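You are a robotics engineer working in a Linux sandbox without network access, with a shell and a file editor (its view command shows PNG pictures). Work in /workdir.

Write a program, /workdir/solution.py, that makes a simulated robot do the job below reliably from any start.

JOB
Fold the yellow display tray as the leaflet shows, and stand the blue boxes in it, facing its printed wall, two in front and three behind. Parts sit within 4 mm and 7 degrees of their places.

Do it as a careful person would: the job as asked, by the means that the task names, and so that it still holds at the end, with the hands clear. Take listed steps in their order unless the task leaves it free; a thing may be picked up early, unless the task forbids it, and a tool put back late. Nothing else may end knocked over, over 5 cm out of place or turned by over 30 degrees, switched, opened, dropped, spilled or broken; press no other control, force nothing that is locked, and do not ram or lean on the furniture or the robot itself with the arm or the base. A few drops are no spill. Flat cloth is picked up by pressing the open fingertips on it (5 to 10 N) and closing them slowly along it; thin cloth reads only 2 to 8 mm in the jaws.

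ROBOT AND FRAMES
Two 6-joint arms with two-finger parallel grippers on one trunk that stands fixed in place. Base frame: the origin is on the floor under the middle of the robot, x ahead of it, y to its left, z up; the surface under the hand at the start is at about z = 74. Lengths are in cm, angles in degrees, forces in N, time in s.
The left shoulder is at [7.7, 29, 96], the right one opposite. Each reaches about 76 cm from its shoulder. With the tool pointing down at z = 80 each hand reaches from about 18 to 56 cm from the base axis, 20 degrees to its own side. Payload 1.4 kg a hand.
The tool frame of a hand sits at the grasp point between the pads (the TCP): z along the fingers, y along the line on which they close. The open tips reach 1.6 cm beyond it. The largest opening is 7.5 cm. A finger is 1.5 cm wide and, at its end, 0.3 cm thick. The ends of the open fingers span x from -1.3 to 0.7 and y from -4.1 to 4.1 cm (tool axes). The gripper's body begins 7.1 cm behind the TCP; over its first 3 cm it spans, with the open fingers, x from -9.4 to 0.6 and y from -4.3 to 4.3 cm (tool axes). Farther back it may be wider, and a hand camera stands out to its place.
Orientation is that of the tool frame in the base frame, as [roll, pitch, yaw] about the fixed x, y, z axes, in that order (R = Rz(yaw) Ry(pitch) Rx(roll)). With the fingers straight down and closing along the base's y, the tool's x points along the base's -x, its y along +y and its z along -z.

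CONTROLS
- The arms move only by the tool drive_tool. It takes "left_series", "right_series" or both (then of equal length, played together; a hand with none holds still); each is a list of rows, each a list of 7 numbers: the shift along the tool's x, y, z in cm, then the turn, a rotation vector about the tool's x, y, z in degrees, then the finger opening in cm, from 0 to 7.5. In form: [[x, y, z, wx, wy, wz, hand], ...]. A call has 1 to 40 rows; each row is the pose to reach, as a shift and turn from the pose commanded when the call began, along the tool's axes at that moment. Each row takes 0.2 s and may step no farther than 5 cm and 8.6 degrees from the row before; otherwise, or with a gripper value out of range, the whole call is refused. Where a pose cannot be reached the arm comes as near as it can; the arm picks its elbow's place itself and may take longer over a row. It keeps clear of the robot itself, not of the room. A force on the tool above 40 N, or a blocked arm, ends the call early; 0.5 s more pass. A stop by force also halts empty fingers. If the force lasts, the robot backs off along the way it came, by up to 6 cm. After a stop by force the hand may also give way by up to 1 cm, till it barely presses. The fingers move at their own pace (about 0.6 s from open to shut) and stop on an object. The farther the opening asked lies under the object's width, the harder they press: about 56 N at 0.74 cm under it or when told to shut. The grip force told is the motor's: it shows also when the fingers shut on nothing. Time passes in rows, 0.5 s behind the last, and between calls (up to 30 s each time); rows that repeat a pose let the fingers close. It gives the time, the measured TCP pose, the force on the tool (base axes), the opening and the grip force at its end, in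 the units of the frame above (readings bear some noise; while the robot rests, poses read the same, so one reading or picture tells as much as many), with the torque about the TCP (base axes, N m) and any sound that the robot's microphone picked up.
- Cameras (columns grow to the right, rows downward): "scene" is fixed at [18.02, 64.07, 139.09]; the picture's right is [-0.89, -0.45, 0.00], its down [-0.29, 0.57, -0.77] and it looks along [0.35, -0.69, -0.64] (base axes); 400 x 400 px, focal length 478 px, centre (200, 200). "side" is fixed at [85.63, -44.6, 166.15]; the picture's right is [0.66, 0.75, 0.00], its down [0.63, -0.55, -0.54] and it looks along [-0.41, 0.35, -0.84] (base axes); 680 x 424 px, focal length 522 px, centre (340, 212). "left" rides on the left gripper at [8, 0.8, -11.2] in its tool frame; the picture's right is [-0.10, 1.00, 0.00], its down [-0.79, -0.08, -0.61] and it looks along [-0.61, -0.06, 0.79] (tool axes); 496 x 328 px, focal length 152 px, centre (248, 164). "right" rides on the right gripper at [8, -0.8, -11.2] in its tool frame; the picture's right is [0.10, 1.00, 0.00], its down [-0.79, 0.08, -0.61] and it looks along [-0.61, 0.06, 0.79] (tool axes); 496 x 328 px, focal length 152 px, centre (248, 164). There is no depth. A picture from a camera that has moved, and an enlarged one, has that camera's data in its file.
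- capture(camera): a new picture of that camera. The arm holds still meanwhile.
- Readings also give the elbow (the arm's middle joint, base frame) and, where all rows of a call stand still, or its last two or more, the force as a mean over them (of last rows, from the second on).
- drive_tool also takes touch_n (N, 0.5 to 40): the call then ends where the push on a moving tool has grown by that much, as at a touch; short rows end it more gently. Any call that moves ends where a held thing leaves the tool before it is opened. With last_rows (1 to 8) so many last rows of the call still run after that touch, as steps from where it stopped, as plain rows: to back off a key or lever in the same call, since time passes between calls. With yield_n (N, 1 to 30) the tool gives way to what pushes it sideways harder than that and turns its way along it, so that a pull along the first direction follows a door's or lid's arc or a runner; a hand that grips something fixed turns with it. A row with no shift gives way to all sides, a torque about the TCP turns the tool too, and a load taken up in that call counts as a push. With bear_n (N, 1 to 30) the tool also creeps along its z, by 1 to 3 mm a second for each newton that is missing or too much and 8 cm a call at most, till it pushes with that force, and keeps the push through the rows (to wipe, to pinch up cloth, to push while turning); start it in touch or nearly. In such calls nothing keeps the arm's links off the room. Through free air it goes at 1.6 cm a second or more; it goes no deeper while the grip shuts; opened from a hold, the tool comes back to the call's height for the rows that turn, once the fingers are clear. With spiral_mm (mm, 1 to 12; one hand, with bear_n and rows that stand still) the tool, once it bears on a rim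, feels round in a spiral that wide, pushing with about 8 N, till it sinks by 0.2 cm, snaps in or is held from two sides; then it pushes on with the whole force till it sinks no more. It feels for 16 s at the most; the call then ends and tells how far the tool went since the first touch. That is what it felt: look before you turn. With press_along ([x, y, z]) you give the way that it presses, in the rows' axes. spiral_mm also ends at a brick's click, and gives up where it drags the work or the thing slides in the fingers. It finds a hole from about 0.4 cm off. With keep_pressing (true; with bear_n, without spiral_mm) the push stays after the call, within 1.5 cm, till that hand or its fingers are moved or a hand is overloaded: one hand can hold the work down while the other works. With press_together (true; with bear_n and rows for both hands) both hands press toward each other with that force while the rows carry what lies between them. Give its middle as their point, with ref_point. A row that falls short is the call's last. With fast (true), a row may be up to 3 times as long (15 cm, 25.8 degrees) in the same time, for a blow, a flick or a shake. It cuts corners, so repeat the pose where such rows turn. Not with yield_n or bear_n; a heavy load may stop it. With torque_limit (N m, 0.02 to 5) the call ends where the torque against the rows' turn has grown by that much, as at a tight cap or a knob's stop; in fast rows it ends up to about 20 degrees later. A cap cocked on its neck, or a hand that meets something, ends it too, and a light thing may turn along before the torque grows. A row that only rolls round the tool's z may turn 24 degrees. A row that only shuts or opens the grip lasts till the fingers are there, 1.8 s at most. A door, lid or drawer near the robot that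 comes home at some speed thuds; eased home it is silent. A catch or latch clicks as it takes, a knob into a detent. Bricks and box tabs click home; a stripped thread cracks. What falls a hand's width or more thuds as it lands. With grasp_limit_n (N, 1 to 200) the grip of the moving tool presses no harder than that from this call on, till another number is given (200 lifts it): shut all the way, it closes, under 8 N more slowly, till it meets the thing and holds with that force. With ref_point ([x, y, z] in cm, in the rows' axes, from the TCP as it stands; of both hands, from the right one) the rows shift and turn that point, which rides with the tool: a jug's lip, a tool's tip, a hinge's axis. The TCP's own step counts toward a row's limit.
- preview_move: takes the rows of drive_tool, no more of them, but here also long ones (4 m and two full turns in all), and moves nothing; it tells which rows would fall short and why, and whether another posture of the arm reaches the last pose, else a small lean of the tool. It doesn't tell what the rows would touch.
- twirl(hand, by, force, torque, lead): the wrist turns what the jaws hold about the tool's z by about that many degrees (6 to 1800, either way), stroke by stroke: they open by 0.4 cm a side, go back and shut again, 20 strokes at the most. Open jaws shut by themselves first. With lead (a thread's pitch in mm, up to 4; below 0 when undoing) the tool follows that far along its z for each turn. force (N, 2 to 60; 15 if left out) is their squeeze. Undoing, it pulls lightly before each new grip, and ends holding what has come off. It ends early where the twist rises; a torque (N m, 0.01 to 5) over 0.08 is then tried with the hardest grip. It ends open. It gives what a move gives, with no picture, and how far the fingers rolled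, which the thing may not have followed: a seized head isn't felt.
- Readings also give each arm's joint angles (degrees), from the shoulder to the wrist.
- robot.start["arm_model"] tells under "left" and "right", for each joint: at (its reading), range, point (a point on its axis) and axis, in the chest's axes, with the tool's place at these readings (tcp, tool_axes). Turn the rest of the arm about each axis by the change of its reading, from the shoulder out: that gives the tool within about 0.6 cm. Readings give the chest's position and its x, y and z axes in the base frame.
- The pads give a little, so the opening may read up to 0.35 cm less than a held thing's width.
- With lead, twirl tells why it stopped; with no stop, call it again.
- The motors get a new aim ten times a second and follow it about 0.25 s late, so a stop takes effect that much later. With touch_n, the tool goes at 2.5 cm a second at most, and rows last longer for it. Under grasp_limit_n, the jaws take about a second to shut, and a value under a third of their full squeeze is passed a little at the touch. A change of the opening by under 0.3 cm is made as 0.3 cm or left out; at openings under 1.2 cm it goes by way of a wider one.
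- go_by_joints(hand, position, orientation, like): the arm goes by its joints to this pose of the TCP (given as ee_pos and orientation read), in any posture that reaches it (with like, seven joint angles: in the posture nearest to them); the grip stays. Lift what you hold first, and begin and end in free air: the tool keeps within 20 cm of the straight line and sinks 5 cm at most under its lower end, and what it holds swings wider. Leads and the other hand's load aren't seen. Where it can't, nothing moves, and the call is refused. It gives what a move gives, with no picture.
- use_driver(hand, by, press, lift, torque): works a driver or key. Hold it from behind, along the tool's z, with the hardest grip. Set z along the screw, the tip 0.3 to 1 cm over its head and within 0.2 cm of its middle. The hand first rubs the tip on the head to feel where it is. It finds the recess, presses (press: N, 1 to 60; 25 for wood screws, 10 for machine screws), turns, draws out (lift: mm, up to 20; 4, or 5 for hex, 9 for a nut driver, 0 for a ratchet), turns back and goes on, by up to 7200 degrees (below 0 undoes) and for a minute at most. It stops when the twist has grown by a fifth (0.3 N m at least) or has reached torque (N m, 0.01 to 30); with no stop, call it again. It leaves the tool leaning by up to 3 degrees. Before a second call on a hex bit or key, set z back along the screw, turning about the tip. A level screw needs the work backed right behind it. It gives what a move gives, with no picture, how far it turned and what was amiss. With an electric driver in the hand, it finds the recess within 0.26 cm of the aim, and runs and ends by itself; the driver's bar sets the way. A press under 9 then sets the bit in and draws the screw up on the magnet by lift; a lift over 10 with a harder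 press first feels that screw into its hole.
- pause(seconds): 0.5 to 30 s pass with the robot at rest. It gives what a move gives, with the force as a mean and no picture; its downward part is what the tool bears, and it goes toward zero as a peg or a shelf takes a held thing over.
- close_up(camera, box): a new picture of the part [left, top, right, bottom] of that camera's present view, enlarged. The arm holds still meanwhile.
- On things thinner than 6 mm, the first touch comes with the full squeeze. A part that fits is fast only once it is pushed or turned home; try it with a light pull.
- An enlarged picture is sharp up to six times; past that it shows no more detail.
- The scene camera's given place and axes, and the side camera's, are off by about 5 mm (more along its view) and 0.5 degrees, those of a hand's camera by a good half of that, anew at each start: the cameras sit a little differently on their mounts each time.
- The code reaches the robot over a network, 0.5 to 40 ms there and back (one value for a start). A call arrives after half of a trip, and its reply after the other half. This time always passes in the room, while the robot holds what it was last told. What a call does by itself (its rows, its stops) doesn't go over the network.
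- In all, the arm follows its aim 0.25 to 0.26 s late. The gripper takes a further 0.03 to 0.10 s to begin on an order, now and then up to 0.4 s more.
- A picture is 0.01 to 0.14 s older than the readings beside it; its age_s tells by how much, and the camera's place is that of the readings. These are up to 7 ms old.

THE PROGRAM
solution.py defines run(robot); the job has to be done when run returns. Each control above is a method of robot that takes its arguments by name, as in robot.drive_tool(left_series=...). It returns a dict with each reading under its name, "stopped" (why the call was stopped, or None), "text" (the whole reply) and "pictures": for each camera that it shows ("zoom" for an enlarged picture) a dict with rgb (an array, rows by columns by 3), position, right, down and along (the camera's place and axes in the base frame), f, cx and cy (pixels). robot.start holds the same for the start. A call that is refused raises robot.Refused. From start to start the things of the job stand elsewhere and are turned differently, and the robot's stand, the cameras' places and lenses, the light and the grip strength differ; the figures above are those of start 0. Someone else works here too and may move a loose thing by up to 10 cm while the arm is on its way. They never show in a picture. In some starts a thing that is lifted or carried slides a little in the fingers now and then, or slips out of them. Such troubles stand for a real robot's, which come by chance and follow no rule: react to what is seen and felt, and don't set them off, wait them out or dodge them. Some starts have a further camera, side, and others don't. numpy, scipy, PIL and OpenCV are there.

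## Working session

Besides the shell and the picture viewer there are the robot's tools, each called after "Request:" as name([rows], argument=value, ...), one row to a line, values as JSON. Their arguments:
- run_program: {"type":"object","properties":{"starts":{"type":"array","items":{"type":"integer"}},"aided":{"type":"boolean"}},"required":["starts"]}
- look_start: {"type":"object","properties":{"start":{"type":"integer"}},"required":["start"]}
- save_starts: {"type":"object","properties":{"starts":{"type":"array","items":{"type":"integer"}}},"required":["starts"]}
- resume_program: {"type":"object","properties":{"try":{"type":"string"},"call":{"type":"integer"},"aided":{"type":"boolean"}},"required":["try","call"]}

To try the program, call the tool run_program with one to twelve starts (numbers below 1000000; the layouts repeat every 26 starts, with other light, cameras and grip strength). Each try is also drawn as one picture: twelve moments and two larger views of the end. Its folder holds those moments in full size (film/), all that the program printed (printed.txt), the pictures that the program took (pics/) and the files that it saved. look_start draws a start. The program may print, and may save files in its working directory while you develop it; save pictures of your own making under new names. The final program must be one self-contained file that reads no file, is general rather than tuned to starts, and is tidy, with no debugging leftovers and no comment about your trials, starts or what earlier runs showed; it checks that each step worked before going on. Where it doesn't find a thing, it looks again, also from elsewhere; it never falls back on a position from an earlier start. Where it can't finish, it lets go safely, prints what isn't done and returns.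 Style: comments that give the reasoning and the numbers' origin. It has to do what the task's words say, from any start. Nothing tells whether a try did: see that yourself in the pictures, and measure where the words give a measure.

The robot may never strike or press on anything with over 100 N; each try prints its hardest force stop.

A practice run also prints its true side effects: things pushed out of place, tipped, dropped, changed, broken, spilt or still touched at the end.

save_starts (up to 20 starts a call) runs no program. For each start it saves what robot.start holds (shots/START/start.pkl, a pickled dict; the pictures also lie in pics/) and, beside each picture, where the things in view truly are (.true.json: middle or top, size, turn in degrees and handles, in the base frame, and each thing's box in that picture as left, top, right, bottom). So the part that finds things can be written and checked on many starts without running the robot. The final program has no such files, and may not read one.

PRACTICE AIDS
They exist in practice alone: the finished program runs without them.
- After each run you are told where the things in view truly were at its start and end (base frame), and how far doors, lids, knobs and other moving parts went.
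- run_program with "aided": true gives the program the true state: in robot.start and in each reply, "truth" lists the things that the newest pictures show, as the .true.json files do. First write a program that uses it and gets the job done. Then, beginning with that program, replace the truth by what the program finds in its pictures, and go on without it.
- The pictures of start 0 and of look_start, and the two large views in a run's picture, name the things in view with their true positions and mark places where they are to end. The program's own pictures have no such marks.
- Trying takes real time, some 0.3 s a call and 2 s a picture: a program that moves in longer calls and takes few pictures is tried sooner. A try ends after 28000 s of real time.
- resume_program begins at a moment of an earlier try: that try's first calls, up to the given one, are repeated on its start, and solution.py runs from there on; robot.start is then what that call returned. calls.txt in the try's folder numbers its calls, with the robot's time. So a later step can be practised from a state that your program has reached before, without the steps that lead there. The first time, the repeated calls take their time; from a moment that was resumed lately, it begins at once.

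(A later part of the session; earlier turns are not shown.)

```bash
cd /workdir; cat prog/p5.py; cat hooks.py; cat mk.sh; cat ed.py
```

```text
# ---------------------------------------------------------------- the job

class Job:
    def __init__(self, robot):
        self.refused = robot.Refused
        self.bench = Bench(robot)
        self.porter = Porter(self.bench)
        self.folder = Folder(self.bench, self.porter)

    def let_go(self):
        """Set down what the hands hold, unload and open them, and take them clear. The working
        hand goes before the one that pins the tray, and one that is hemmed in gets another turn."""
        bench = self.bench
        arms = sorted(bench.arms.values(), key=lambda arm: arm.now.p[2], reverse=True)
        for arm in arms * 2:
            with contextlib.suppress(Trouble, self.refused):
                while arm.width > 3 > arm.aim.gap and arm.aim.p[2] > max(TABLE_Z + 1, arm.now.p[2] - 0.7):
                    bench.body.move({arm: [arm.aim.raised(-0.8)]}, step=0.5)
                if arm.aim.p[2] < OVER_BOXES - 0.5 or arm.width > arm.aim.gap + 1:
                    gap = min(7.5, arm.width + 1.2) if arm.width > 0.1 else 0.0
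                    bench.body.move({arm: [arm.now._replace(gap=arm.aim.gap)]
                                     + [arm.now._replace(gap=gap)] * 3})
                    bench.rise(arm)
        with contextlib.suppress(Trouble, self.refused):
            bench.park(*arms)

    def until(self, what, done, step, tries):
        """Repeat a step till it is done. After any trouble, let go and look at everything anew."""
        why = "it did not hold"
        for _ in range(tries):
            if done():
                return
            try:
                step()
            except (Trouble, self.refused) as trouble:
                why = str(trouble)
                print(f"{what}: {why}; looking again")
                self.let_go()
                self.bench.count_boxes()
                for sx in SIDES:
                    if not self.bench.tray.locked[Tray.ENDS[sx][0]]:
                        self.folder.look(sx)
        if not done():
            raise Trouble(f"{what} and all after it: {why}")

    def fold(self):
        folder, tray = self.folder, self.bench.tray

        def with_room(step, *sides):
            return lambda: (folder.make_room(), step(*sides))

        for sx in SIDES:
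            self.until("creasing an end flap", lambda: folder.flap_height(sx) > 1.45,
                       with_room(folder.bend_flap, sx), 8)
        for sy in SIDES:
            self.until("raising a long wall", lambda: tray.state[Tray.WALLS[sy]] > 85,
                       with_room(folder.raise_wall, sy), 12)
        for sx, sy in itertools.product((-1, 1), repeat=2):
            self.until("folding an ear in", lambda: tray.state[Tray.EARS[sx, sy]] > 70,
                       with_room(folder.turn_ear, sx, sy), 5)
        for sx in SIDES:
            self.until("locking an end wall", lambda: tray.locked[Tray.ENDS[sx][0]],
                       with_room(folder.close_end, sx), 5)

    def misfit(self, box, index):
        """How far a box is from a place, as a share of the 4 mm and 7 degrees allowed."""
        place = self.bench.place(index)
        return max(np.linalg.norm((box.middle - place.middle)[:2]) / 0.4,
                   abs(wrap(box.yaw - place.yaw, 360 if box.read > 0.7 else 180)) / 7,
                   0 if box.standing else np.inf)

    def next_place(self):
        """The first place in the leaflet's order that no box fills well. The rest of what is
        allowed is a margin for the measurement; it shrinks as a box is set down again and again."""
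        return next((index for index in range(len(PLACES))
                     if all(self.misfit(box, index) > min(0.5 + 0.07 * box.placings, 0.8)
                            for box in self.bench.boxes)), None)

    def fill_next(self):
        bench, porter, index = self.bench, self.porter, self.next_place()
        if not any(box.placings for box in bench.boxes):
            porter.inspect(bench.arms[-1])
        place = bench.place(index)
        loose = [box for box in bench.boxes
                 if all(self.misfit(box, i) > 3 for i in range(len(PLACES)) if i != index)]
        loose.sort(key=lambda box: (not bench.floor_under(box.middle),
                                    np.linalg.norm(box.middle - place.middle)))
        box = loose[0]

        def goals():  # a box too far out to read its name is brought nearer first
            return [bench.place(index)] if box.read or box.looks != 1 else []

        if not porter.carry(box, goals):
            porter.set_aside(box, footprint([]))

    def run(self):
        self.bench.survey()
        self.fold()
        self.until("standing the boxes in the tray", lambda: self.next_place() is None,
                   self.fill_next, 25)
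        self.bench.park(*self.bench.arms.values())


def run(robot):
    job = Job(robot)
    try:
        job.run()
        print("Done: the tray is locked and the five boxes stand in their places.")
    except (Trouble, robot.Refused) as trouble:
        print(f"Not done: {trouble}")
        job.let_go()


# ================= DEV HOOKS =================
import pickle, time, traceback, glob
np.set_printoptions(precision=2, suppress=True, linewidth=200)
class Spy:
    def __init__(s, robot, n0):
        s.r=robot; s.start=robot.start; s.Refused=robot.Refused; s.n=n0; s.t=0; s.truth=robot.start.get('truth'); s.last=robot.start
    def __getattr__(s, name):
        f=getattr(s.r,name)
        def g(**k):
            rep=f(**k); s.n+=1; s.t=rep.get('time',s.t); s.truth=rep.get('truth'); s.last=rep
            if rep.get('stopped') and 'left the tool' not in rep['stopped']: LOG('   STOP',rep['stopped'][:160])
            elif 'out of reach' in rep['text']: LOG('   TEXT',[l for l in rep['text'].split('\n') if 'out of reach' in l][0][:200])
            if rep.get('heard'): LOG('   heard',rep['heard'])
            if name=='drive_tool': TRACE.append((s.n,s.t,rep.get('stopped'),{a:rep[a] for a in rep if a.startswith(('left_','right_'))},s.truth))
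            return rep
        return g
OUT=None; SPY=None; VIEWS=[]; STATES={}; TRACE=[]; DEPTH=[0]; FOLLOWS=[]
def LOG(*a):
    print(f'{SPY.n:4d} {SPY.t:5.0f}', *a, file=OUT, flush=True)
def true_tray(T):
    st=np.full(15,np.nan)
    for t in T or []:
        n=t['name']
        if n=='yellow display tray': st[:2]=t['centre'][:2]; st[2]=t['yaw']
        elif n.startswith('yellow display tray') and 'now' in t:
            w=n.split()[3:]
            if w[0] in('front','back'): st[Tray.WALLS[1 if w[0]=='back' else -1]]=t['now']
            else:
                sx=1 if w[0]=='right' else -1
                if w[2]=='ear': st[Tray.EARS[sx,1 if w[1]=='back' else -1]]=t['now']
                else: st[Tray.ENDS[sx][{'outer':0,'wall':1,'inner':2}[w[1]]]]=t['now']
    return st
def fmt(st):
    f=lambda v:' '.join('-' if np.isnan(x) else f'{x:.0f}' for x in v)
    return f'({st[0]:.1f} {st[1]:.1f} {st[2]:.1f}) W {f(st[3:5])} E {f(st[5:9])} R {f(st[9:12])} L {f(st[12:])}'
def true_boxes(T):
    st=true_tray(T)
    if np.isnan(st[0]): return []
    tr=fine_tray(T) if np.nanmax(np.abs(st[3:]-90))<3 else Tray(st[:3])
    return [(tr.local(np.array(t['centre'])),wrap(t['yaw']-tr.yaw),t.get('tilt',0)) for t in T if t['name']=='cistern block box']
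def fine_tray(T):
    """locked tray's true pose from all its parts"""
    A=[];B=[]
    for x in T:
        n=x['name']
        if not n.startswith('yellow'): continue
        w=n[20:]; sx=1 if 'right' in w else -1; sy=1 if 'back' in w else -1
        A.append((0,0) if not w else (11*sx,3.84*sy) if 'ear' in w else (11.04*sx,0) if 'top' in w else (10.65*sx,0) if 'inner' in w else (11.35*sx,0) if 'outer' in w else (0,6.95*sy)); B.append(x['centre'][:2])
    a,b=np.array(A)@[1,1j],np.array(B)@[1,1j]; r=((b-b.mean())*np.conj(a-a.mean())).sum(); r/=abs(r); c=b.mean()-r*a.mean()
    return Tray([c.real,c.imag,np.degrees(np.angle(r))])
def snapshot(job):
    b=job.bench
    return dict(arms={k:{n:(tuple(v) if isinstance(v,Pose) else v) for n,v in vars(a).items() if n in('errors','sense','sent','aim','aim_q','q')} for k,a in b.arms.items()},
      heard=b.body.heard,tray=b.tray.state.copy(),locked=b.tray.locked.copy(),open=b.open,boxes=[dict(vars(x)) for x in b.boxes],
      start={k:(list(v) if k=='pictures' else v) for k,v in SPY.start.items()})
def restore(job,S):
    b=job.bench
    for k,a in b.arms.items():
        for n,v in S['arms'][k].items(): setattr(a,n,Pose(*v) if n in('sent','aim') else v)
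    b.body.heard=S['heard']; b.tray=Tray(S['tray']); b.tray.locked=S['locked']; b.open=S['open']; b.boxes=[]
    for d in S['boxes']:
        x=Box(d['middle'],d['R']); vars(x).update(d); b.boxes.append(x)
def bfmt(b): return f'[{b.middle[0]:.1f} {b.middle[1]:.1f} {b.middle[2]-74:.1f} y{b.yaw:.0f}{"" if b.standing else " LYING"}{f" r{b.read:.1f}" if b.read else ""}]'
def hook(cls,name,before=None,after=None):
    f=getattr(cls,name) if isinstance(cls,type) else cls[name]
    def g(*a,**k):
        if before: before(*a,**k)
        r=f(*a,**k)
        if after: after(r,*a,**k)
        return r
    if isinstance(cls,type): setattr(cls,name,staticmethod(g) if isinstance(cls.__dict__[name],staticmethod) else g)
    else: cls[name]=g
GONE=[0]; COUNT={}; MAXCARRY=24
def letgo(*a):
    LOG('LET GO'); GONE[0]+=1
    if GONE[0]>MAXGO: raise RuntimeError('dev: too many troubles')
_run=run
def run(robot):
    global OUT,SPY,print
    OUT=open('out.txt','w'); S=None
    if RESUME:
        S=pickle.load(open(glob.glob(f'/workdir/runs/{RESUME[0]}*')[0]+'/states.pkl','rb'))[RESUME[1]]
    SPY=Spy(robot,RESUME[1] if RESUME else 0); J=[]
    if S:
        SPY.start={**S['start'],**{k:v for k,v in robot.start.items() if k not in('arm_model','pictures')}}
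    def made(r,job,*a):
        J.append(job)
        if S:
            restore(job,S); Bench.survey=lambda self:None
    hook(Job,'__init__',after=made)
    def mark(name):
        def f(self,*a,**k):
            COUNT[name]=COUNT.get(name,0)+1
            if COUNT[name]>{'slide_home':6,'carry':MAXCARRY}.get(name,99): raise RuntimeError('dev: too many '+name)
            STATES.setdefault(SPY.n,snapshot(J[0])); LOG(name,*[bfmt(x) if isinstance(x,Box) else x for x in a if isinstance(x,(int,Box))])
        return f
    for n in 'slide_home bend_flap raise_wall turn_ear close_end press_home'.split(): hook(Folder,n,mark(n))
    hook(Folder,'make_room',lambda *a:STATES.setdefault(SPY.n,snapshot(J[0])))
    hook(Job,'fill_next',lambda *a:STATES.setdefault(SPY.n,snapshot(J[0])))
    hook(Porter,'carry',mark('carry')); hook(Job,'let_go',letgo)
    def viewed(r,v,*a):
        v.id=len(VIEWS); VIEWS.append(dict(n=SPY.n,rgb=cv2.imencode('.png',v.rgb.astype(np.uint8))[1],kind=cv2.imencode('.png',v.kind)[1],truth=SPY.truth,v=v))
    hook(View,'__init__',after=viewed)
    def follow0(t,views,worked=(),expected=()): FOLLOWS.append(dict(n=SPY.n,state=t.state.copy(),locked=t.locked.copy(),views=[v.id for v in views],worked=list(worked),expected=list(np.broadcast_to(expected,len(worked)))))
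    def follow1(r,t,views,options=(),expected=()):
        tt=true_tray(SPY.truth); d=t.state-tt; FOLLOWS[-1]['after']=t.state.copy()
        bad=np.nanmax(np.r_[0,np.abs(d[3:])])>7.5
        if not r or options or bad or VERBOSE: LOG(f'   v{views[-1].id}','see ' if r else 'FAIL',fmt(t.state), '' if np.isnan(d[0]) else f'| d {d[:3].round(1)}')
        if SPY.truth and (bad or not r): LOG('       true',fmt(tt))
    hook(Tray,'follow',follow0,follow1)
    hook(globals(),'calibrate',after=lambda r,*a:LOG('calibrate',r))
    hook(Bench,'count_boxes',after=lambda r,b,*a:LOG('boxes',*[bfmt(x) for x in b.boxes]))
    def measured(r,p,box,view):
        tr=p.bench.tray; loc=tr.local(box.middle); TB=true_boxes(SPY.truth); s=''
        if TB:
            t=min(TB,key=lambda t:np.linalg.norm(t[0][:2]-loc[:2])); s=f'true {t[0][:2]} {t[1]:.1f}'+(f' tilt {t[2]}' if t[2]>2 else '')
        if not r or VERBOSE or p.bench.floor_under(box.middle): LOG(f'   v{view.id} measure',r,f'{loc[:2]} {wrap(box.yaw-tr.yaw):.1f}',f'r{box.read:.1f}',s)
    hook(Porter,'measure',after=measured)
    def held(r,g,v):
        tr=J[0].bench.tray; b=r.holding(v.hand); loc=tr.local(b.middle); TB=true_boxes(SPY.truth); s=''; e=0
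        if TB:
            t=min(TB,key=lambda t:np.linalg.norm(t[0]-loc)); s=f'err {loc-t[0]} true tilt {t[2]}'; e=t[2]
        if VERBOSE or e>2 or np.abs(r.p-g.p).max()>.3 or np.abs(r.R-g.R).max()>.01: LOG(f'   v{v.id} held',g.arm.name,f'w{g.width} t{np.degrees(np.arccos(-g.R[2,2])):.0f}',r.p-g.p,rotvec(r.R@g.R.T),s)
    hook(Porter,'as_held',after=held)
    def settled(r,b,arm,within,lever=np.zeros(3)):
        n=SPY.n-S0[0]; off=arm.now.p-arm.aim.p+(arm.now.R-arm.aim.R)@lever
        if VERBOSE or np.abs(off).max()>2*within: LOG('   settle',within,n,S0[1],'->',off)
    S0=[0,0]
    def settling(b,arm,within,*a): S0[:]=SPY.n,arm.now.p-arm.aim.p
    hook(Body,'settle',settling,settled)
    TRACK=[]
    def sent(r,b,arms,rows,grip):
        for a in arms:
            if not a.aim.load.any(): TRACK.append((SPY.n,a.sx,a.aim_q.copy(),a.chain.inverse(a.sent.p,a.sent.R)[0],a.sense.copy(),a.q+a.PLAY*a.sense,a.aim.p[2],a.width))
    hook(Body,'send',after=sent); STATES['track']=TRACK
    for h in EXTRA: h(J)
    import builtins
    def print(*a,**k):
        builtins.print(*a,**k)
        if 'file' not in k: LOG('PRINT',*a)
    t0=time.process_time()
    try: _run(SPY)
    except Exception: LOG(*[l for l in traceback.format_exc().split('\n')[-14:] if '~' not in l and '^' not in l])
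    LOG('END cpu',round(time.process_time()-t0))
    for d in VIEWS:
        v=d.pop('v'); d.update(f=v.f,centre=v.centre,origin=v.origin,axes=v.axes,arm=v.arm and v.arm.sx,hand=v.arm and tuple(v.hand))
    STATES[-1]=snapshot(J[0])
    pickle.dump(STATES,open('states.pkl','wb')); pickle.dump((VIEWS,FOLLOWS,TRACE),open('views.pkl','wb'))
RESUME=None; MAXGO=4; VERBOSE=False; EXTRA=[]
#!/bin/bash
# mk.sh final | mk.sh dev ['python lines']
cd /workdir
python3 - "$@" <<'PY'
import sys
parts=[open(f'prog/p{i}.py').read().strip('\n') for i in range(1,6)]
s='\n\n\n'.join(parts)+'\n'
if sys.argv[1]=='dev': s+=open('hooks.py').read()+'\n'.join(sys.argv[2:])+'\n'
compile(s,'solution.py','exec'); open('solution.py','w').write(s)
PY
class F:
    def __init__(s,n): s.n=f'/workdir/prog/p{n}.py' if isinstance(n,int) else n; s.s=open(s.n).read()
    def r(s,a,b):
        assert s.s.count(a)==1,(s.s.count(a),a); s.s=s.s.replace(a,b); open(s.n,'w').write(s.s); return s
    def between(s,a,b,new):
        i=s.s.index(a); j=s.s.index(b,i+1) if b else len(s.s); s.s=s.s[:i]+new+s.s[j:]; open(s.n,'w').write(s.s); return s
```

```bash
cd /workdir; cat prog/p2.py
```

```text
# ---------------------------------------------------------------- seeing

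HIDDEN, PLAIN, GREEN, YELLOW, BLUE = range(5)  # what a pixel shows; the table is green
# What lies within and beyond a thing's edge, the surer first: bar codes and glare are plain too.
EDGES = {YELLOW: [([YELLOW], [GREEN, PLAIN])],
         BLUE: [([BLUE, PLAIN], [GREEN, YELLOW]), ([BLUE], [PLAIN])]}

CELL = 0.5  # the table is mapped in cells this wide, as far as the arms reach
MAP = np.stack(np.meshgrid(np.arange(14, 82, CELL), np.arange(-62, 56, CELL), [TABLE_Z],
                           indexing="ij"), -1)[:, :, 0]


def cells(points):
    """The (column, row) of points in the table's map."""
    return (np.asarray(points)[..., 1::-1] - MAP[0, 0, 1::-1]) / CELL


def fill(shape, outlines):
    """A mask of the convex hulls of several sets of (column, row) points."""
    mask = np.zeros(shape[:2], np.uint8)
    for outline in outlines:
        hull = cv2.convexHull(np.round(np.clip(outline, -4000, 4000) * 16).astype(np.int32))
        cv2.fillConvexPoly(mask, hull, 1, shift=4)
    return mask


class View:
    """A picture with its camera's true place, and each pixel sorted by its colour."""

    def __init__(self, picture, body, arm=None):
        self.rgb = picture["rgb"].astype(np.float32)
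        self.f, self.centre = picture["f"], np.array([picture["cx"], picture["cy"]]) - 0.5
        self.origin = np.array(picture["position"], float)
        axes = np.stack([picture["right"], picture["down"], picture["along"]], 1)
        self.axes = Rotation.from_matrix(axes).as_matrix()
        self.arm = arm
        if arm:
            self.q, self.rounding = arm.q, arm.rounding
            self.mount = (arm.reading.R.T @ (self.origin - arm.reading.p),
                          arm.reading.R.T @ self.axes)
            self.place_camera()
        self.kind = self.sort_pixels(np.vstack([a.balls(a.q, a.width) for a in body.arms.values()]))

    def place_camera(self):
        self.hand, errors = self.arm.pose_at(self.q, self.rounding), self.arm.errors
        self.origin = self.hand.p + self.hand.R @ (self.mount[0] + errors[12:15])
        self.axes = self.hand.R @ from_rotvec(errors[15:18]) @ self.mount[1]

    def sort_pixels(self, robot_balls):
        """Colours are told by log(red / green) and log(blue / green), which shade leaves alone.
        In white light the table has (-0.2, -0.11); that gives each camera's colour cast."""
        height, width = self.rgb.shape[:2]
        grid = np.stack(np.meshgrid(np.arange(1.5, width, 4), np.arange(1.5, height, 4)), -1)
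        rays = np.dstack([(grid - self.centre) / self.f, np.ones(grid.shape[:2])]) @ self.axes.T
        rays /= np.linalg.norm(rays, axis=2, keepdims=True)
        to_ball = robot_balls[:, :3] - self.origin
        tangent = (to_ball ** 2).sum(1) - (robot_balls[:, 3] + 0.15) ** 2
        apart = tangent > 16  # all but the balls round this very camera
        robot = (rays @ to_ball[apart].T > np.sqrt(tangent[apart])).any(2)
        ground = self.origin + rays * (TABLE_Z - self.origin[2]) / np.minimum(rays[..., 2:], -1e-6)
        on_table = (np.abs(ground[..., :2] - [42, -8]) < [24, 36]).all(2) & ~robot
        robot, on_table = (cv2.resize(m.astype(np.float32), (width, height)) > 0.2
                           for m in (robot, on_table))

        smooth = cv2.GaussianBlur(self.rgb, (0, 0), 0.8) + 6
        red, blue = (np.log(smooth[..., i] / smooth[..., 1]) for i in (0, 2))
        table = on_table & (red < -0.08) & (np.abs(blue + 0.12) < 0.15)
        if table.sum() > 2000:
            red -= np.median(red[table]) + 0.2
            blue -= np.median(blue[table]) + 0.11
        kind = np.full((height, width), PLAIN, np.uint8)
        kind[(red + blue < -0.17) & (red < -0.06) & (np.abs(blue + 0.15) < 0.17)] = GREEN
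        kind[(blue < -0.45) & (red > -0.05)] = YELLOW
        kind[(blue > 0.15) & (blue - red > 0.47)] = BLUE
        kind[robot | (smooth.max(2) < 30)] = HIDDEN
        return kind

    def depth(self, points):
        return (points - self.origin) @ self.axes[:, 2]

    def pixels(self, points):
        seen = (points - self.origin) @ self.axes
        return self.centre + self.f * seen[..., :2] / np.maximum(seen[..., 2:], 0.01)

    def kind_at(self, pixels, kind=None):
        kind = self.kind if kind is None else kind
        u, v = np.moveaxis(np.round(pixels).astype(int), -1, 0)
        inside = (u >= 0) & (v >= 0) & (u < kind.shape[1]) & (v < kind.shape[0])
        return np.where(inside, kind[v * inside, u * inside], HIDDEN)

    def shadow(self, points):
        """Where the lines of sight through the points meet the table."""
        sight = points - self.origin
        return self.origin + sight * (TABLE_Z - self.origin[2]) / np.minimum(sight[..., 2:], -0.5)

    def silhouette(self, parts):
        return fill(self.kind.shape, [self.pixels(p) for p in parts if self.depth(p).min() > 1])

    def near_face(self, plate):
        """The corners of a card's face that is turned this way; its cut edges are grey."""
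        return np.arange(int((plate[1] - plate[0]) @ (self.origin - plate[0]) > 0), len(plate), 2)

    def outline(self, parts, colour):
        """Points every 4 pixels along the outline of some convex parts: each as a mix of two
        corners (first, second, share), with its pixel and its outward normal."""
        found, first, faces = [np.zeros((0, 7))], 0, []
        for part in parts:
            corner = self.pixels(part)
            shown = self.near_face(part) if colour == YELLOW else np.arange(len(part))
            faces.append(part[shown])
            hull = shown[cv2.convexHull(corner[shown].astype(np.float32), returnPoints=False)[:, 0]]
            for a, b in zip(hull, np.roll(hull, -1)) if self.depth(part).min() > 1 else ():
                run = corner[b] - corner[a]
                length = np.linalg.norm(run) + 1e-9
                normal = np.array([run[1], -run[0]]) / length
                normal *= np.sign(normal @ (corner[a] - corner[shown].mean(0)))
                share = np.arange(2.5, length - 2, max(4, length / 200))[:, None] / length
                one = np.ones_like(share)
                found.append(np.hstack([one * [first + a, first + b], share,
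                                        corner[a] + share * run, one * normal]))
            first += len(part)
        found = np.vstack(found)
        for side in (-3, 3):
            found = found[self.kind_at(found[:, 3:5] + side * found[:, 5:]) != HIDDEN]
        u, v = np.round(found[:, 3:5] + 3 * found[:, 5:]).astype(int).T
        found = found[self.silhouette(faces)[v, u] == 0]
        return (found[:, 0].astype(int), found[:, 1].astype(int), found[:, 2:3],
                found[:, 3:5], found[:, 5:])

    def edge_offsets(self, pixels, normals, colour, reach):
        """How far along each normal the colour ends, within reach pixels (else nan)."""
        steps = np.arange(-np.ceil(reach.max()) - 4, np.ceil(reach.max()) + 5)
        line = (pixels[:, None] + steps[:, None] * normals[:, None]).astype(np.float32)
        kind = self.kind_at(line)
        rgb = cv2.remap(self.rgb, line[..., 0], line[..., 1], cv2.INTER_LINEAR)
        ends = np.zeros((len(line), len(steps) - 8), bool)
        for within, beyond in EDGES[colour]:
            inside, outside = np.isin(kind, within), np.isin(kind, beyond)
            ends |= (inside[:, 2:-6] & inside[:, 3:-5] & ~inside[:, 4:-4] & outside[:, 6:-2]
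                     & outside[:, 7:-1] & (np.abs(steps[4:-4]) <= reach[:, None])
                     & ~ends.any(1, keepdims=True))
        nearest = np.where(ends, np.abs(steps[4:-4]), np.inf).argmin(1)
        rgb = rgb[np.arange(len(rgb))[:, None], nearest[:, None] + np.arange(9)]
        # Sum up the thing's share of the pixels across the edge. It is measured square to the
        # background's colour, so that shadows and cut edges count for nothing.
        own, behind = rgb[:, :2].mean(1), rgb[:, 7:].mean(1) + 1e-3
        probe = own - behind * ((own * behind).sum(1) / (behind * behind).sum(1))[:, None]
        share = (rgb[:, 2:7] * probe[:, None]).sum((1, 2)) / ((own * probe).sum(1) + 1e-3)
        return np.where(ends.any(1), steps[nearest + 2] - 0.5 + np.clip(share, 0, 5), np.nan)


Fit = namedtuple("Fit", "x covariance matched share")


def fit(shape, guess, spread, views, colour, reach=1.5, above=None):
    """Move shape(x), a list of convex parts, onto the edges of a colour in the views.

    x starts at guess and is held there as firmly as spread says. Edges are sought within reach
    cm at first, then ever closer, and only those higher than above. The result tells how many
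    outline points met an edge, and which share of the visible ones that is."""
    x = np.array(guess, float)
    prior = 1 / np.asarray(spread, float) ** 2
    for radius in reach * np.array([1, 1, 0.7, 0.45, 0.25, 0, 0]):
        parts = shape(x)
        corners = np.vstack(parts)
        slopes = np.stack([np.vstack(shape(x + d)) - corners for d in 0.01 * np.eye(len(x))], -1)
        rows, tried = [np.zeros((0, len(x) + 2))], 0
        for view in views:
            a, b, t, pixels, normals = view.outline(parts, colour)
            points = (1 - t) * corners[a] + t * corners[b]
            use = points[:, 2] > (-np.inf if above is None else TABLE_Z + above)
            if not use.any():
                continue
            depth = view.depth(points)
            span = np.maximum(radius * view.f / depth, 2.5)
            miss = view.edge_offsets(pixels, normals, colour, span)
            pull = np.c_[view.f * normals, -(normals * (pixels - view.centre)).sum(1)]
            moves = 100 * ((1 - t[..., None]) * slopes[a] + t[..., None] * slopes[b])
            J = np.einsum("ni,nik->nk", pull @ view.axes.T / depth[:, None], moves)
            rows.append(np.c_[J, miss, span][use & ~np.isnan(miss)])
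            by_box = np.isnan(miss) & (view.kind_at(pixels + 3 * normals) == BLUE)
            tried += (use & ~by_box).sum()  # where a box is in the way, no edge can be asked for
        rows = np.vstack(rows)
        J, miss, span = rows[:, :-2], rows[:, -2], rows[:, -1]
        step = np.zeros(len(x))
        for tolerance in (1, 0.5, 0.3, 0.3):  # stray edges lose their weight
            weight = 1 / (1 + ((miss - J @ step) / (tolerance * span)) ** 2) * 2.5 / span
            information = J.T @ (weight[:, None] * J) + np.diag(prior)
            step = np.linalg.solve(information, J.T @ (weight * miss) + prior * (guess - x))
        x = x + step
    matched = int((np.abs(miss - J @ step) < 1.5).sum())
    return Fit(x, np.linalg.inv(information), matched, matched / max(tried, 1))


# ---------------------------------------------------------------- the tray

def plate(outline):
    return np.array([(x, y, z) for x, y in outline for z in (0, CARD)], float)


def strip(x0, y0, x1, y1):
    return plate([(x0, -y0), (x0, y0), (x1, y1), (x1, -y1)])


def bend(points, axis, crease, angle):
    """Fold points up about a crease that lies across the given axis."""
    out, up = points[:, axis] - crease, points[:, 2] - CARD / 2
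    points = points.copy()
    points[:, axis] = crease + out * cos(angle) - up * sin(angle)
    points[:, 2] = CARD / 2 + out * sin(angle) + up * cos(angle)
    return points


class Tray:
    """Where the tray lies and how far each crease is folded: x, y, yaw and twelve angles."""

    WALLS = {-1: 3, 1: 4}                                       # places in that state, by sy,
    EARS = {(1, -1): 5, (1, 1): 6, (-1, -1): 7, (-1, 1): 8}     # by (sx, sy)
    ENDS = {1: [9, 10, 11], -1: [12, 13, 14]}                   # and by sx

    BASE = strip(-END_X[0], WALL_Y, END_X[0], WALL_Y)
    LONG_WALL = plate([(x, y) for x in (-EAR_X, EAR_X) for y in (WALL_Y, WALL_Y + WALL)])
    EAR = plate([(EAR_X, 7.25), (17.1, 7.25), (17.55, 7.75), (17.55, 10.45), (15, 11.8),
                 (EAR_X, 12.05)])
    END = [strip(END_X[0], 7.1, END_X[1], 7.1), strip(END_X[1], 6.7, END_X[2], 6.7),
           strip(END_X[2], 6.65, END_TIP, 6.25)]

    WORTH = np.array([0, -1, -1, 1, 0], np.float32)  # of covering a pixel, by its kind

    def __init__(self, state):
        self.state = np.r_[state, np.zeros(15 - len(state))]
        self.locked = np.zeros(15, bool)

    @property
    def yaw(self):
        return self.state[2]

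    @property
    def R(self):
        return rot(Z, self.yaw)

    def point(self, local):
        return np.asarray(local, float) @ self.R.T + [*self.state[:2], TABLE_Z]

    def local(self, point):
        return (point - [*self.state[:2], TABLE_Z]) @ self.R

    def pose(self, sx, local):
        """A pose given for the right hand in the tray's frame, for the hand on side sx."""
        turn = self.R * [sx, 1, 1]
        return Pose(self.point(local.p * [sx, 1, 1]), turn @ local.R * [1, sx, 1], local.gap,
                    np.r_[turn @ local.load[:3], sx * turn @ local.load[3:]])

    def end_parts(self, sx):
        """The outer wall, its top and the inner wall, in the tray's frame as if at its right."""
        parts = list(self.END)
        for i in (2, 1, 0):
            parts[i:] = [bend(p, 0, END_X[i], self.state[self.ENDS[sx][i]]) for p in parts[i:]]
        return parts

    def parts(self):
        parts = [self.BASE]
        for sy in SIDES:
            panels = [self.LONG_WALL] + [
                bend(self.EAR, 0, EAR_X, self.state[self.EARS[sx, sy]]) * [sx, 1, 1] for sx in SIDES]
            parts += [bend(p, 1, WALL_Y, self.state[self.WALLS[sy]]) * [1, sy, 1] for p in panels]
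        parts += [p * [sx, 1, 1] for sx in SIDES for p in self.end_parts(sx)]
        R, middle = self.R, [*self.state[:2], TABLE_Z]
        return [p @ R.T + middle for p in parts]

    def search(self, views, turns):
        """Slide and turn the tray as it is folded to where it covers most yellow and least else."""
        half = 70  # cells from the tray's middle to beyond its farthest shadow
        maps = [np.pad(self.WORTH[view.kind_at(view.pixels(MAP))], half) for view in views]
        best = (-np.inf,)
        for yaw in self.yaw + turns:
            parts = Tray(np.r_[self.state[:2], yaw, self.state[3:]]).parts()
            score = 0
            for view, seen in zip(views, maps):
                stamp = fill((2 * half + 1,) * 2,
                             [cells(view.shadow(p)) - cells(self.state[:2]) + half for p in parts])
                score = score + cv2.matchTemplate(seen, stamp.astype(np.float32), cv2.TM_CCORR)
            at = np.unravel_index(score.argmax(), score.shape)
            best = max(best, (score[at], *MAP[at][:2], yaw))
        self.state[:3] = best[1:]

    def variants(self):
        """For each group of creases that move the same panels: its places and angles to try."""
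        for end in self.ENDS.values():
            yield end, list(itertools.product((0, 15, 32, 50, 70, 90), (0, 25, 50, 75), (0, 25, 55, 100)))
        for sy in SIDES:
            ears = [self.EARS[sx, sy] for sx in SIDES]
            yield [self.WALLS[sy]] + ears, [(wall, *pair) for wall in range(0, 101, 10)
                                            for pair in (self.state[ears], (-30, -30))]
        for ear in self.EARS.values():
            yield [ear], np.arange(-45, 91, 15)[:, None]
        for crease in range(3, 15):
            yield [crease], self.state[crease] + np.array([[-10], [-6], [-3], [3], [6], [10]])

    def follow(self, views, worked=(), expected=()):
        """Update the state from views; returns whether they show the tray well. worked names the
        creases that were just moved, and expected the angles that they should have now."""
        guess, spread = self.state.copy(), np.r_[0.1, 0.1, 0.4, np.where(self.locked, 0.1, 2.0)[3:]]
        guess[list(worked)], spread[list(worked)] = expected, 6
        worths = [self.WORTH[view.kind] for view in views]

        def score(state):  # a crease that hardly shows keeps its guess: a change costs pixels
            parts = Tray(state).parts()
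            cover = sum(np.vdot(worth, view.silhouette([p[view.near_face(p)] for p in parts]))
                        for worth, view in zip(worths, views))
            return cover - np.minimum(np.abs(state - guess), 20)[3:] @ (16 / spread[3:])

        elsewhere = Tray(guess)
        elsewhere.search(views, np.arange(-44, 45, 4))
        elsewhere.search(views, np.arange(-4, 5, 2))  # its shadow changes with its place
        starts = [(Tray(guess), spread[:3])]
        if (np.abs(elsewhere.state - guess)[:3] > [0.8, 0.8, 3]).any():
            starts.append((elsewhere, [2, 2, 6]))
        fits = []
        for tray, leeway in starts:
            tray.state[:3] = fit(lambda x: Tray(np.r_[x, guess[3:]]).parts(), tray.state[:3],
                                 leeway, views, YELLOW).x
            for places, angles in tray.variants():
                trials = np.tile(tray.state, (1 + len(angles), 1))
                trials[1:, places] = angles
                tray.state = max(np.unique(np.where(self.locked, guess, trials), axis=0), key=score)
            fits.append(fit(lambda x: Tray(x).parts(), tray.state, spread, views, YELLOW, 0.8))
        found = fits[-1] if score(fits[-1].x) > 1.03 * score(fits[0].x) else fits[0]
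        if found.matched < 40 or found.share < 0.55:
            return False
        # Untouched creases keep their angles unless the change is plain, so noise cannot add up.
        kept = self.locked | (spread == 2) & (np.abs(found.x - guess) < 8)
        self.state = np.where(kept, guess, found.x)
        return True

    def refine(self, view):
        """Fit the closed tray to a view of its whole rim, whose size corrects the camera's height."""
        x = fit(lambda x: [p + x[3] * Z for p in Tray(np.r_[x[:3], self.state[3:]]).parts()],
                np.r_[self.state[:3], 0], [1, 1, 3, 0.3], [view], YELLOW, 0.8).x
        self.state[:3], view.origin = x[:3], view.origin - x[3] * Z

    def has_moved(self, view):
        """Whether a view shows table well within the tray's outline, or card well beyond it."""
        mask, shown = view.silhouette(self.parts()), view.kind != HIDDEN
        near, far = (cv2.dilate(mask, np.ones((size, size))) for size in (9, 25))
        within = view.kind[shown & (cv2.erode(mask, np.ones((9, 9))) > 0)]
        beyond = view.kind[shown & (near < far)]
        return (within == GREEN).sum() > 0.012 * len(within) or (beyond == YELLOW).sum() > 0.07 * len(beyond)


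def blank_in_camera(view, tray):
    """The flat blank's place and axes in a view's camera frame, and a weight for their errors;
    None if the view does not show it well."""
    tray = Tray(tray.state[:3])
    tray.search([view], np.arange(-15, 16, 3))
    middle, flat = tray.point((0, 0, 0)), tray.parts()
    found = fit(lambda x: [(p - middle) @ from_rotvec(x[3:]).T + middle + x[:3] for p in flat],
                np.zeros(6), [3, 3, 3, 6, 6, 6], [view], YELLOW, reach=3.5)
    if found.matched < 50 or found.share < 0.6:
        return None
    # Beyond the picture's own noise, the arm's model is good to about 0.5 mm and 0.1 degrees.
    covariance = found.covariance + np.diag([0.05] * 3 + [0.1] * 3) ** 2
    return (view.axes.T @ (middle + found.x[:3] - view.origin),
            view.axes.T @ from_rotvec(found.x[3:]) @ tray.R,
            np.linalg.inv(np.linalg.cholesky(covariance)))


def tip_pixel(views):
    """Where one hand's camera shows the shut fingers' end: the top of the wedge that stays dark
    while the background changes."""
    u, v = np.round(views[0].pixels(views[0].hand.p)).astype(int) - [14, 18]
    patch = np.percentile([view.rgb[v:v + 28, u:u + 29, 0] for view in views], 80, axis=0)
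    bright, dark = np.median(patch), patch[-4:].min()
    finger = np.clip(2 * (bright - patch) / (bright - dark) - 0.5, 0, 1)
    widths = np.minimum.accumulate(finger.sum(1)[::-1])[::-1]
    row = np.interp(2.5, widths, np.arange(28))  # half of the 5 pixels that the end is wide
    columns = finger[int(row):int(row) + 5].sum(0) + 1e-6
    return np.array([u + columns @ np.arange(29) / columns.sum(), v + row])


def calibrate(body, views, tray):
    """Find the errors of both arms that make all views agree on one blank lying on the table,
    and put the fingertips where their cameras see them. Returns whether the views agree."""
    arms = list(body.arms.values())
    sights = [(view, blank_in_camera(view, tray)) for view in views]
    sights = [(view, *sight) for view, sight in sights if sight]
    if min(sum(sight[0].arm is arm for sight in sights) for arm in arms) < 6:
        return False
    own_views = [[sight[0] for sight in sights if sight[0].arm is arm] for arm in arms]
    tips = [(own[0], tip_pixel(own)) for own in own_views]
    # The errors' likely sizes, from the robot's description.
    likely = np.tile([4] * 6 + [1.5] * 3 + [1, 1, 0.3] + [0.3] * 3 + [0.3] * 3, 2)

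    def misses(x):
        for arm, errors in zip(arms, x[3:].reshape(2, -1)):
            arm.errors = errors.copy()
        out, blank = [], Tray(x[:3])
        for view, p, R, weight in sights:
            view.place_camera()
            out.append(weight @ np.r_[view.origin + view.axes @ p - blank.point((0, 0, 0)),
                                      rotvec(view.axes @ R @ blank.R.T)])
        for view, pixel in tips:  # the edge that shows lies 0.4 cm toward the camera
            out.append((view.pixels(view.hand.p + 0.4 * view.hand.R[:, 0]) - pixel) / 0.5)
        return np.concatenate(out + [x[3:] / likely])

    start = np.concatenate([tray.state[:3]] + [arm.errors for arm in arms])
    x = least_squares(misses, least_squares(misses, start).x, loss="soft_l1", f_scale=2).x
    left = np.abs(misses(x)[:6 * len(sights)]).reshape(-1, 6).max(1)
    for view in views:
        view.place_camera()
    tray.state[:3] = x[:3]
    return (left > 5).sum() <= 1


# ---------------------------------------------------------------- the boxes

class Box:
    """A box's middle and axes: x along its printed faces, z toward its top."""

    CORNERS = np.array(list(itertools.product(SIDES, repeat=3)))
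    INSIDE = np.array(list(itertools.product((-0.8, -0.3, 0.3, 0.8), repeat=3))) * BOX / 2
    NAME, NAME_Y = 4.0, -0.11  # the length of the name on its top, and where its ink is centred
    POSTURES = (np.eye(3), rot(X, 90), rot(Y, 90))  # standing, on a face, on a narrow side

    def __init__(self, middle, R):
        self.middle, self.R = np.array(middle, float), R
        self.share = 0.0    # of its outline that met an edge when it was measured
        self.looks = 0      # how often a hand has looked at it from near by
        self.placings = 0   # how often it has been stood in the tray
        self.read = 0.0     # how many clear looks at its name agree on which way round it is

    @classmethod
    def resting(cls, spot, yaw, posture=POSTURES[0], floor=0.0):
        return cls([*spot[:2], TABLE_Z + floor + np.abs(posture[2]) @ BOX / 2],
                   rot(Z, yaw) @ posture)

    @property
    def yaw(self):
        return turn_between(Z, X, self.R[:, 0])

    @property
    def standing(self):
        return self.R[2, 2] > cos(12)

    def corners(self, margin=0.0):
        return self.middle + (self.CORNERS * (BOX / 2 + margin)) @ self.R.T

    def moved(self, x):
        box = Box(self.middle + x[:3], from_rotvec(x[3:]) @ self.R)
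        box.read = self.read
        return box

    def distance(self, points):
        outside = np.abs((points - self.middle) @ self.R) - BOX / 2
        return np.linalg.norm(np.maximum(outside, 0), axis=-1)

    def blue_share(self, view):
        """How much of the box's volume shows blue in a view, and how much shows at all."""
        kinds = view.kind_at(view.pixels(self.middle + self.INSIDE @ self.R.T))
        return (kinds == BLUE).mean(), (kinds != HIDDEN).mean()

    def best_views(self, views):
        """The four nearest views that show most of it."""
        return sorted(views, key=lambda view: np.prod(self.blue_share(view)) ** 2
                      / np.linalg.norm(view.origin - self.middle))[-4:]

    def measured(self, views, reach=1.5, above=None, lean=0.05):
        """This box moved onto its edges in the views, with the share of its outline that met
        one. It stays level on what it rests on, unless lean (degrees) frees it."""
        found = fit(lambda x: [self.moved(x).corners()], np.zeros(6),
                    [2, 2, lean / 10, lean, lean, 20], views, BLUE, reach, above)
        box = self.moved(found.x)
        sure = np.sqrt(np.diag(found.covariance))[:2].max() < 0.3 and found.matched >= 12
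        box.share = found.share if sure else 0.0
        return box

    def whiteness(self, view, points):
        """The red light from points given in the box's frame: blue card has hardly any."""
        pixels = view.pixels(self.middle + points @ self.R.T).astype(np.float32)
        return cv2.remap(view.rgb[..., 0], pixels[..., 0], pixels[..., 1], cv2.INTER_CUBIC)

    def by_name(self, view):
        """This box moved so that the white name lies along the middle of its top, and turned so
        that it reads from its -y side; None if the view does not show the name well."""
        box = self
        x, y = np.meshgrid(np.arange(-3, 3.01, 0.04), np.arange(-1.4, 1.41, 0.04))
        for band in (0.9, 0.6, 0.45):
            ink = box.whiteness(view, np.dstack([x, y, np.full_like(x, BOX[2] / 2)]))
            ink = cv2.morphologyEx(ink, cv2.MORPH_TOPHAT, np.ones((27, 1))) * (np.abs(y) < band)
            level = np.median(ink.max(0))
            inked = np.clip(3 * ink.max(0) / (level + 1) - 1, 0, 1)
            inked = cv2.morphologyEx(inked[None], cv2.MORPH_CLOSE, np.ones((1, 7)))[0]
            inked = np.r_[np.minimum.accumulate(inked[75::-1])[:0:-1], np.minimum.accumulate(inked[75:])]
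            ink = np.maximum(ink - 0.2 * level, 0) * inked + 1e-9
            line = np.polyfit(x.ravel(), y.ravel(), 2, w=np.sqrt(ink.ravel()))
            along = inked @ x[0] / (inked.sum() + 1e-9)
            box = box.moved(np.r_[box.R @ [along, np.average(y, weights=ink), 0],
                                  box.R[:, 2] * np.degrees(line[1] + 2 * line[0] * along)])
        height = np.sqrt(np.average((y - np.polyval(line, x)) ** 2, weights=ink))
        if level < 15 or abs(0.04 * inked.sum() - self.NAME) > 0.25 or height > 0.2:
            return None
        # The tall letters stand at both ends, so the line through the ink curves up there.
        box.read += np.clip(line[0] / 0.009, -1, 1)
        if box.read < 0:
            box.read, box.R = -box.read, box.R @ rot(Z, 180)
        return box.moved(np.r_[-self.NAME_Y * box.R[:, 1], 0, 0, 0])


def box_near(spot, views):
    """The box that best fits the edges about a spot, in any turn; standing if that fits well."""
    views = Box.resting(spot, 0).best_views(views)
    best = None
    for posture in Box.POSTURES:
        fits = [Box.resting(spot, yaw, posture).measured(views, 2.0) for yaw in range(-180, 0, 30)]
        box = max(fits, key=lambda box: box.share)
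        if best is None or box.share > best.share + 0.1:
            best = box
        if best.share > 0.8:
            break
    return best


def find_boxes(views, where, known, count):
    """Up to count boxes on the cells of the map named by where, other than the known ones.
    Each view votes on the space over the table: a box's volume is blue from all sides."""
    worth = np.array([0, -0.2, -1.5, -1, 1], np.float32)  # by the pixel's kind; print is plain
    space = MAP + np.array([0.9, 2.7, 4.5, 6.2, 7.6])[:, None, None, None] * Z
    pixels = [view.pixels(space) for view in views]
    found, where = [], where.copy()
    for _ in range(count + 4):
        taken = [box.corners(0.4) for box in known + found]
        votes = sum(worth[view.kind_at(at, view.kind * (1 - view.silhouette(taken)))]
                    for view, at in zip(views, pixels))
        tall, low = (cv2.blur(layer.mean(0), (7, 7)) for layer in (votes, votes[:2]))
        score = np.maximum(tall, 0.7 * low) * where
        if len(found) == count or score.max() < 0.25:
            break
        spot = MAP[np.unravel_index(score.argmax(), score.shape)]
        where &= np.linalg.norm(MAP - spot, axis=-1) > 3
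        box = box_near(spot, views)
        if box.share > 0.55 and all(other.distance(box.middle) > 1.5 for other in known + found):
            for view in box.best_views(views) if box.standing else ():
                named = box.by_name(view)
                if named:  # several views place it better than one, so take only which way it reads
                    box.read, box.R = named.read, box.R @ rot(Z, 180 * (named.R[:, 0] @ box.R[:, 0] < 0))
            found.append(box)
    return found
```

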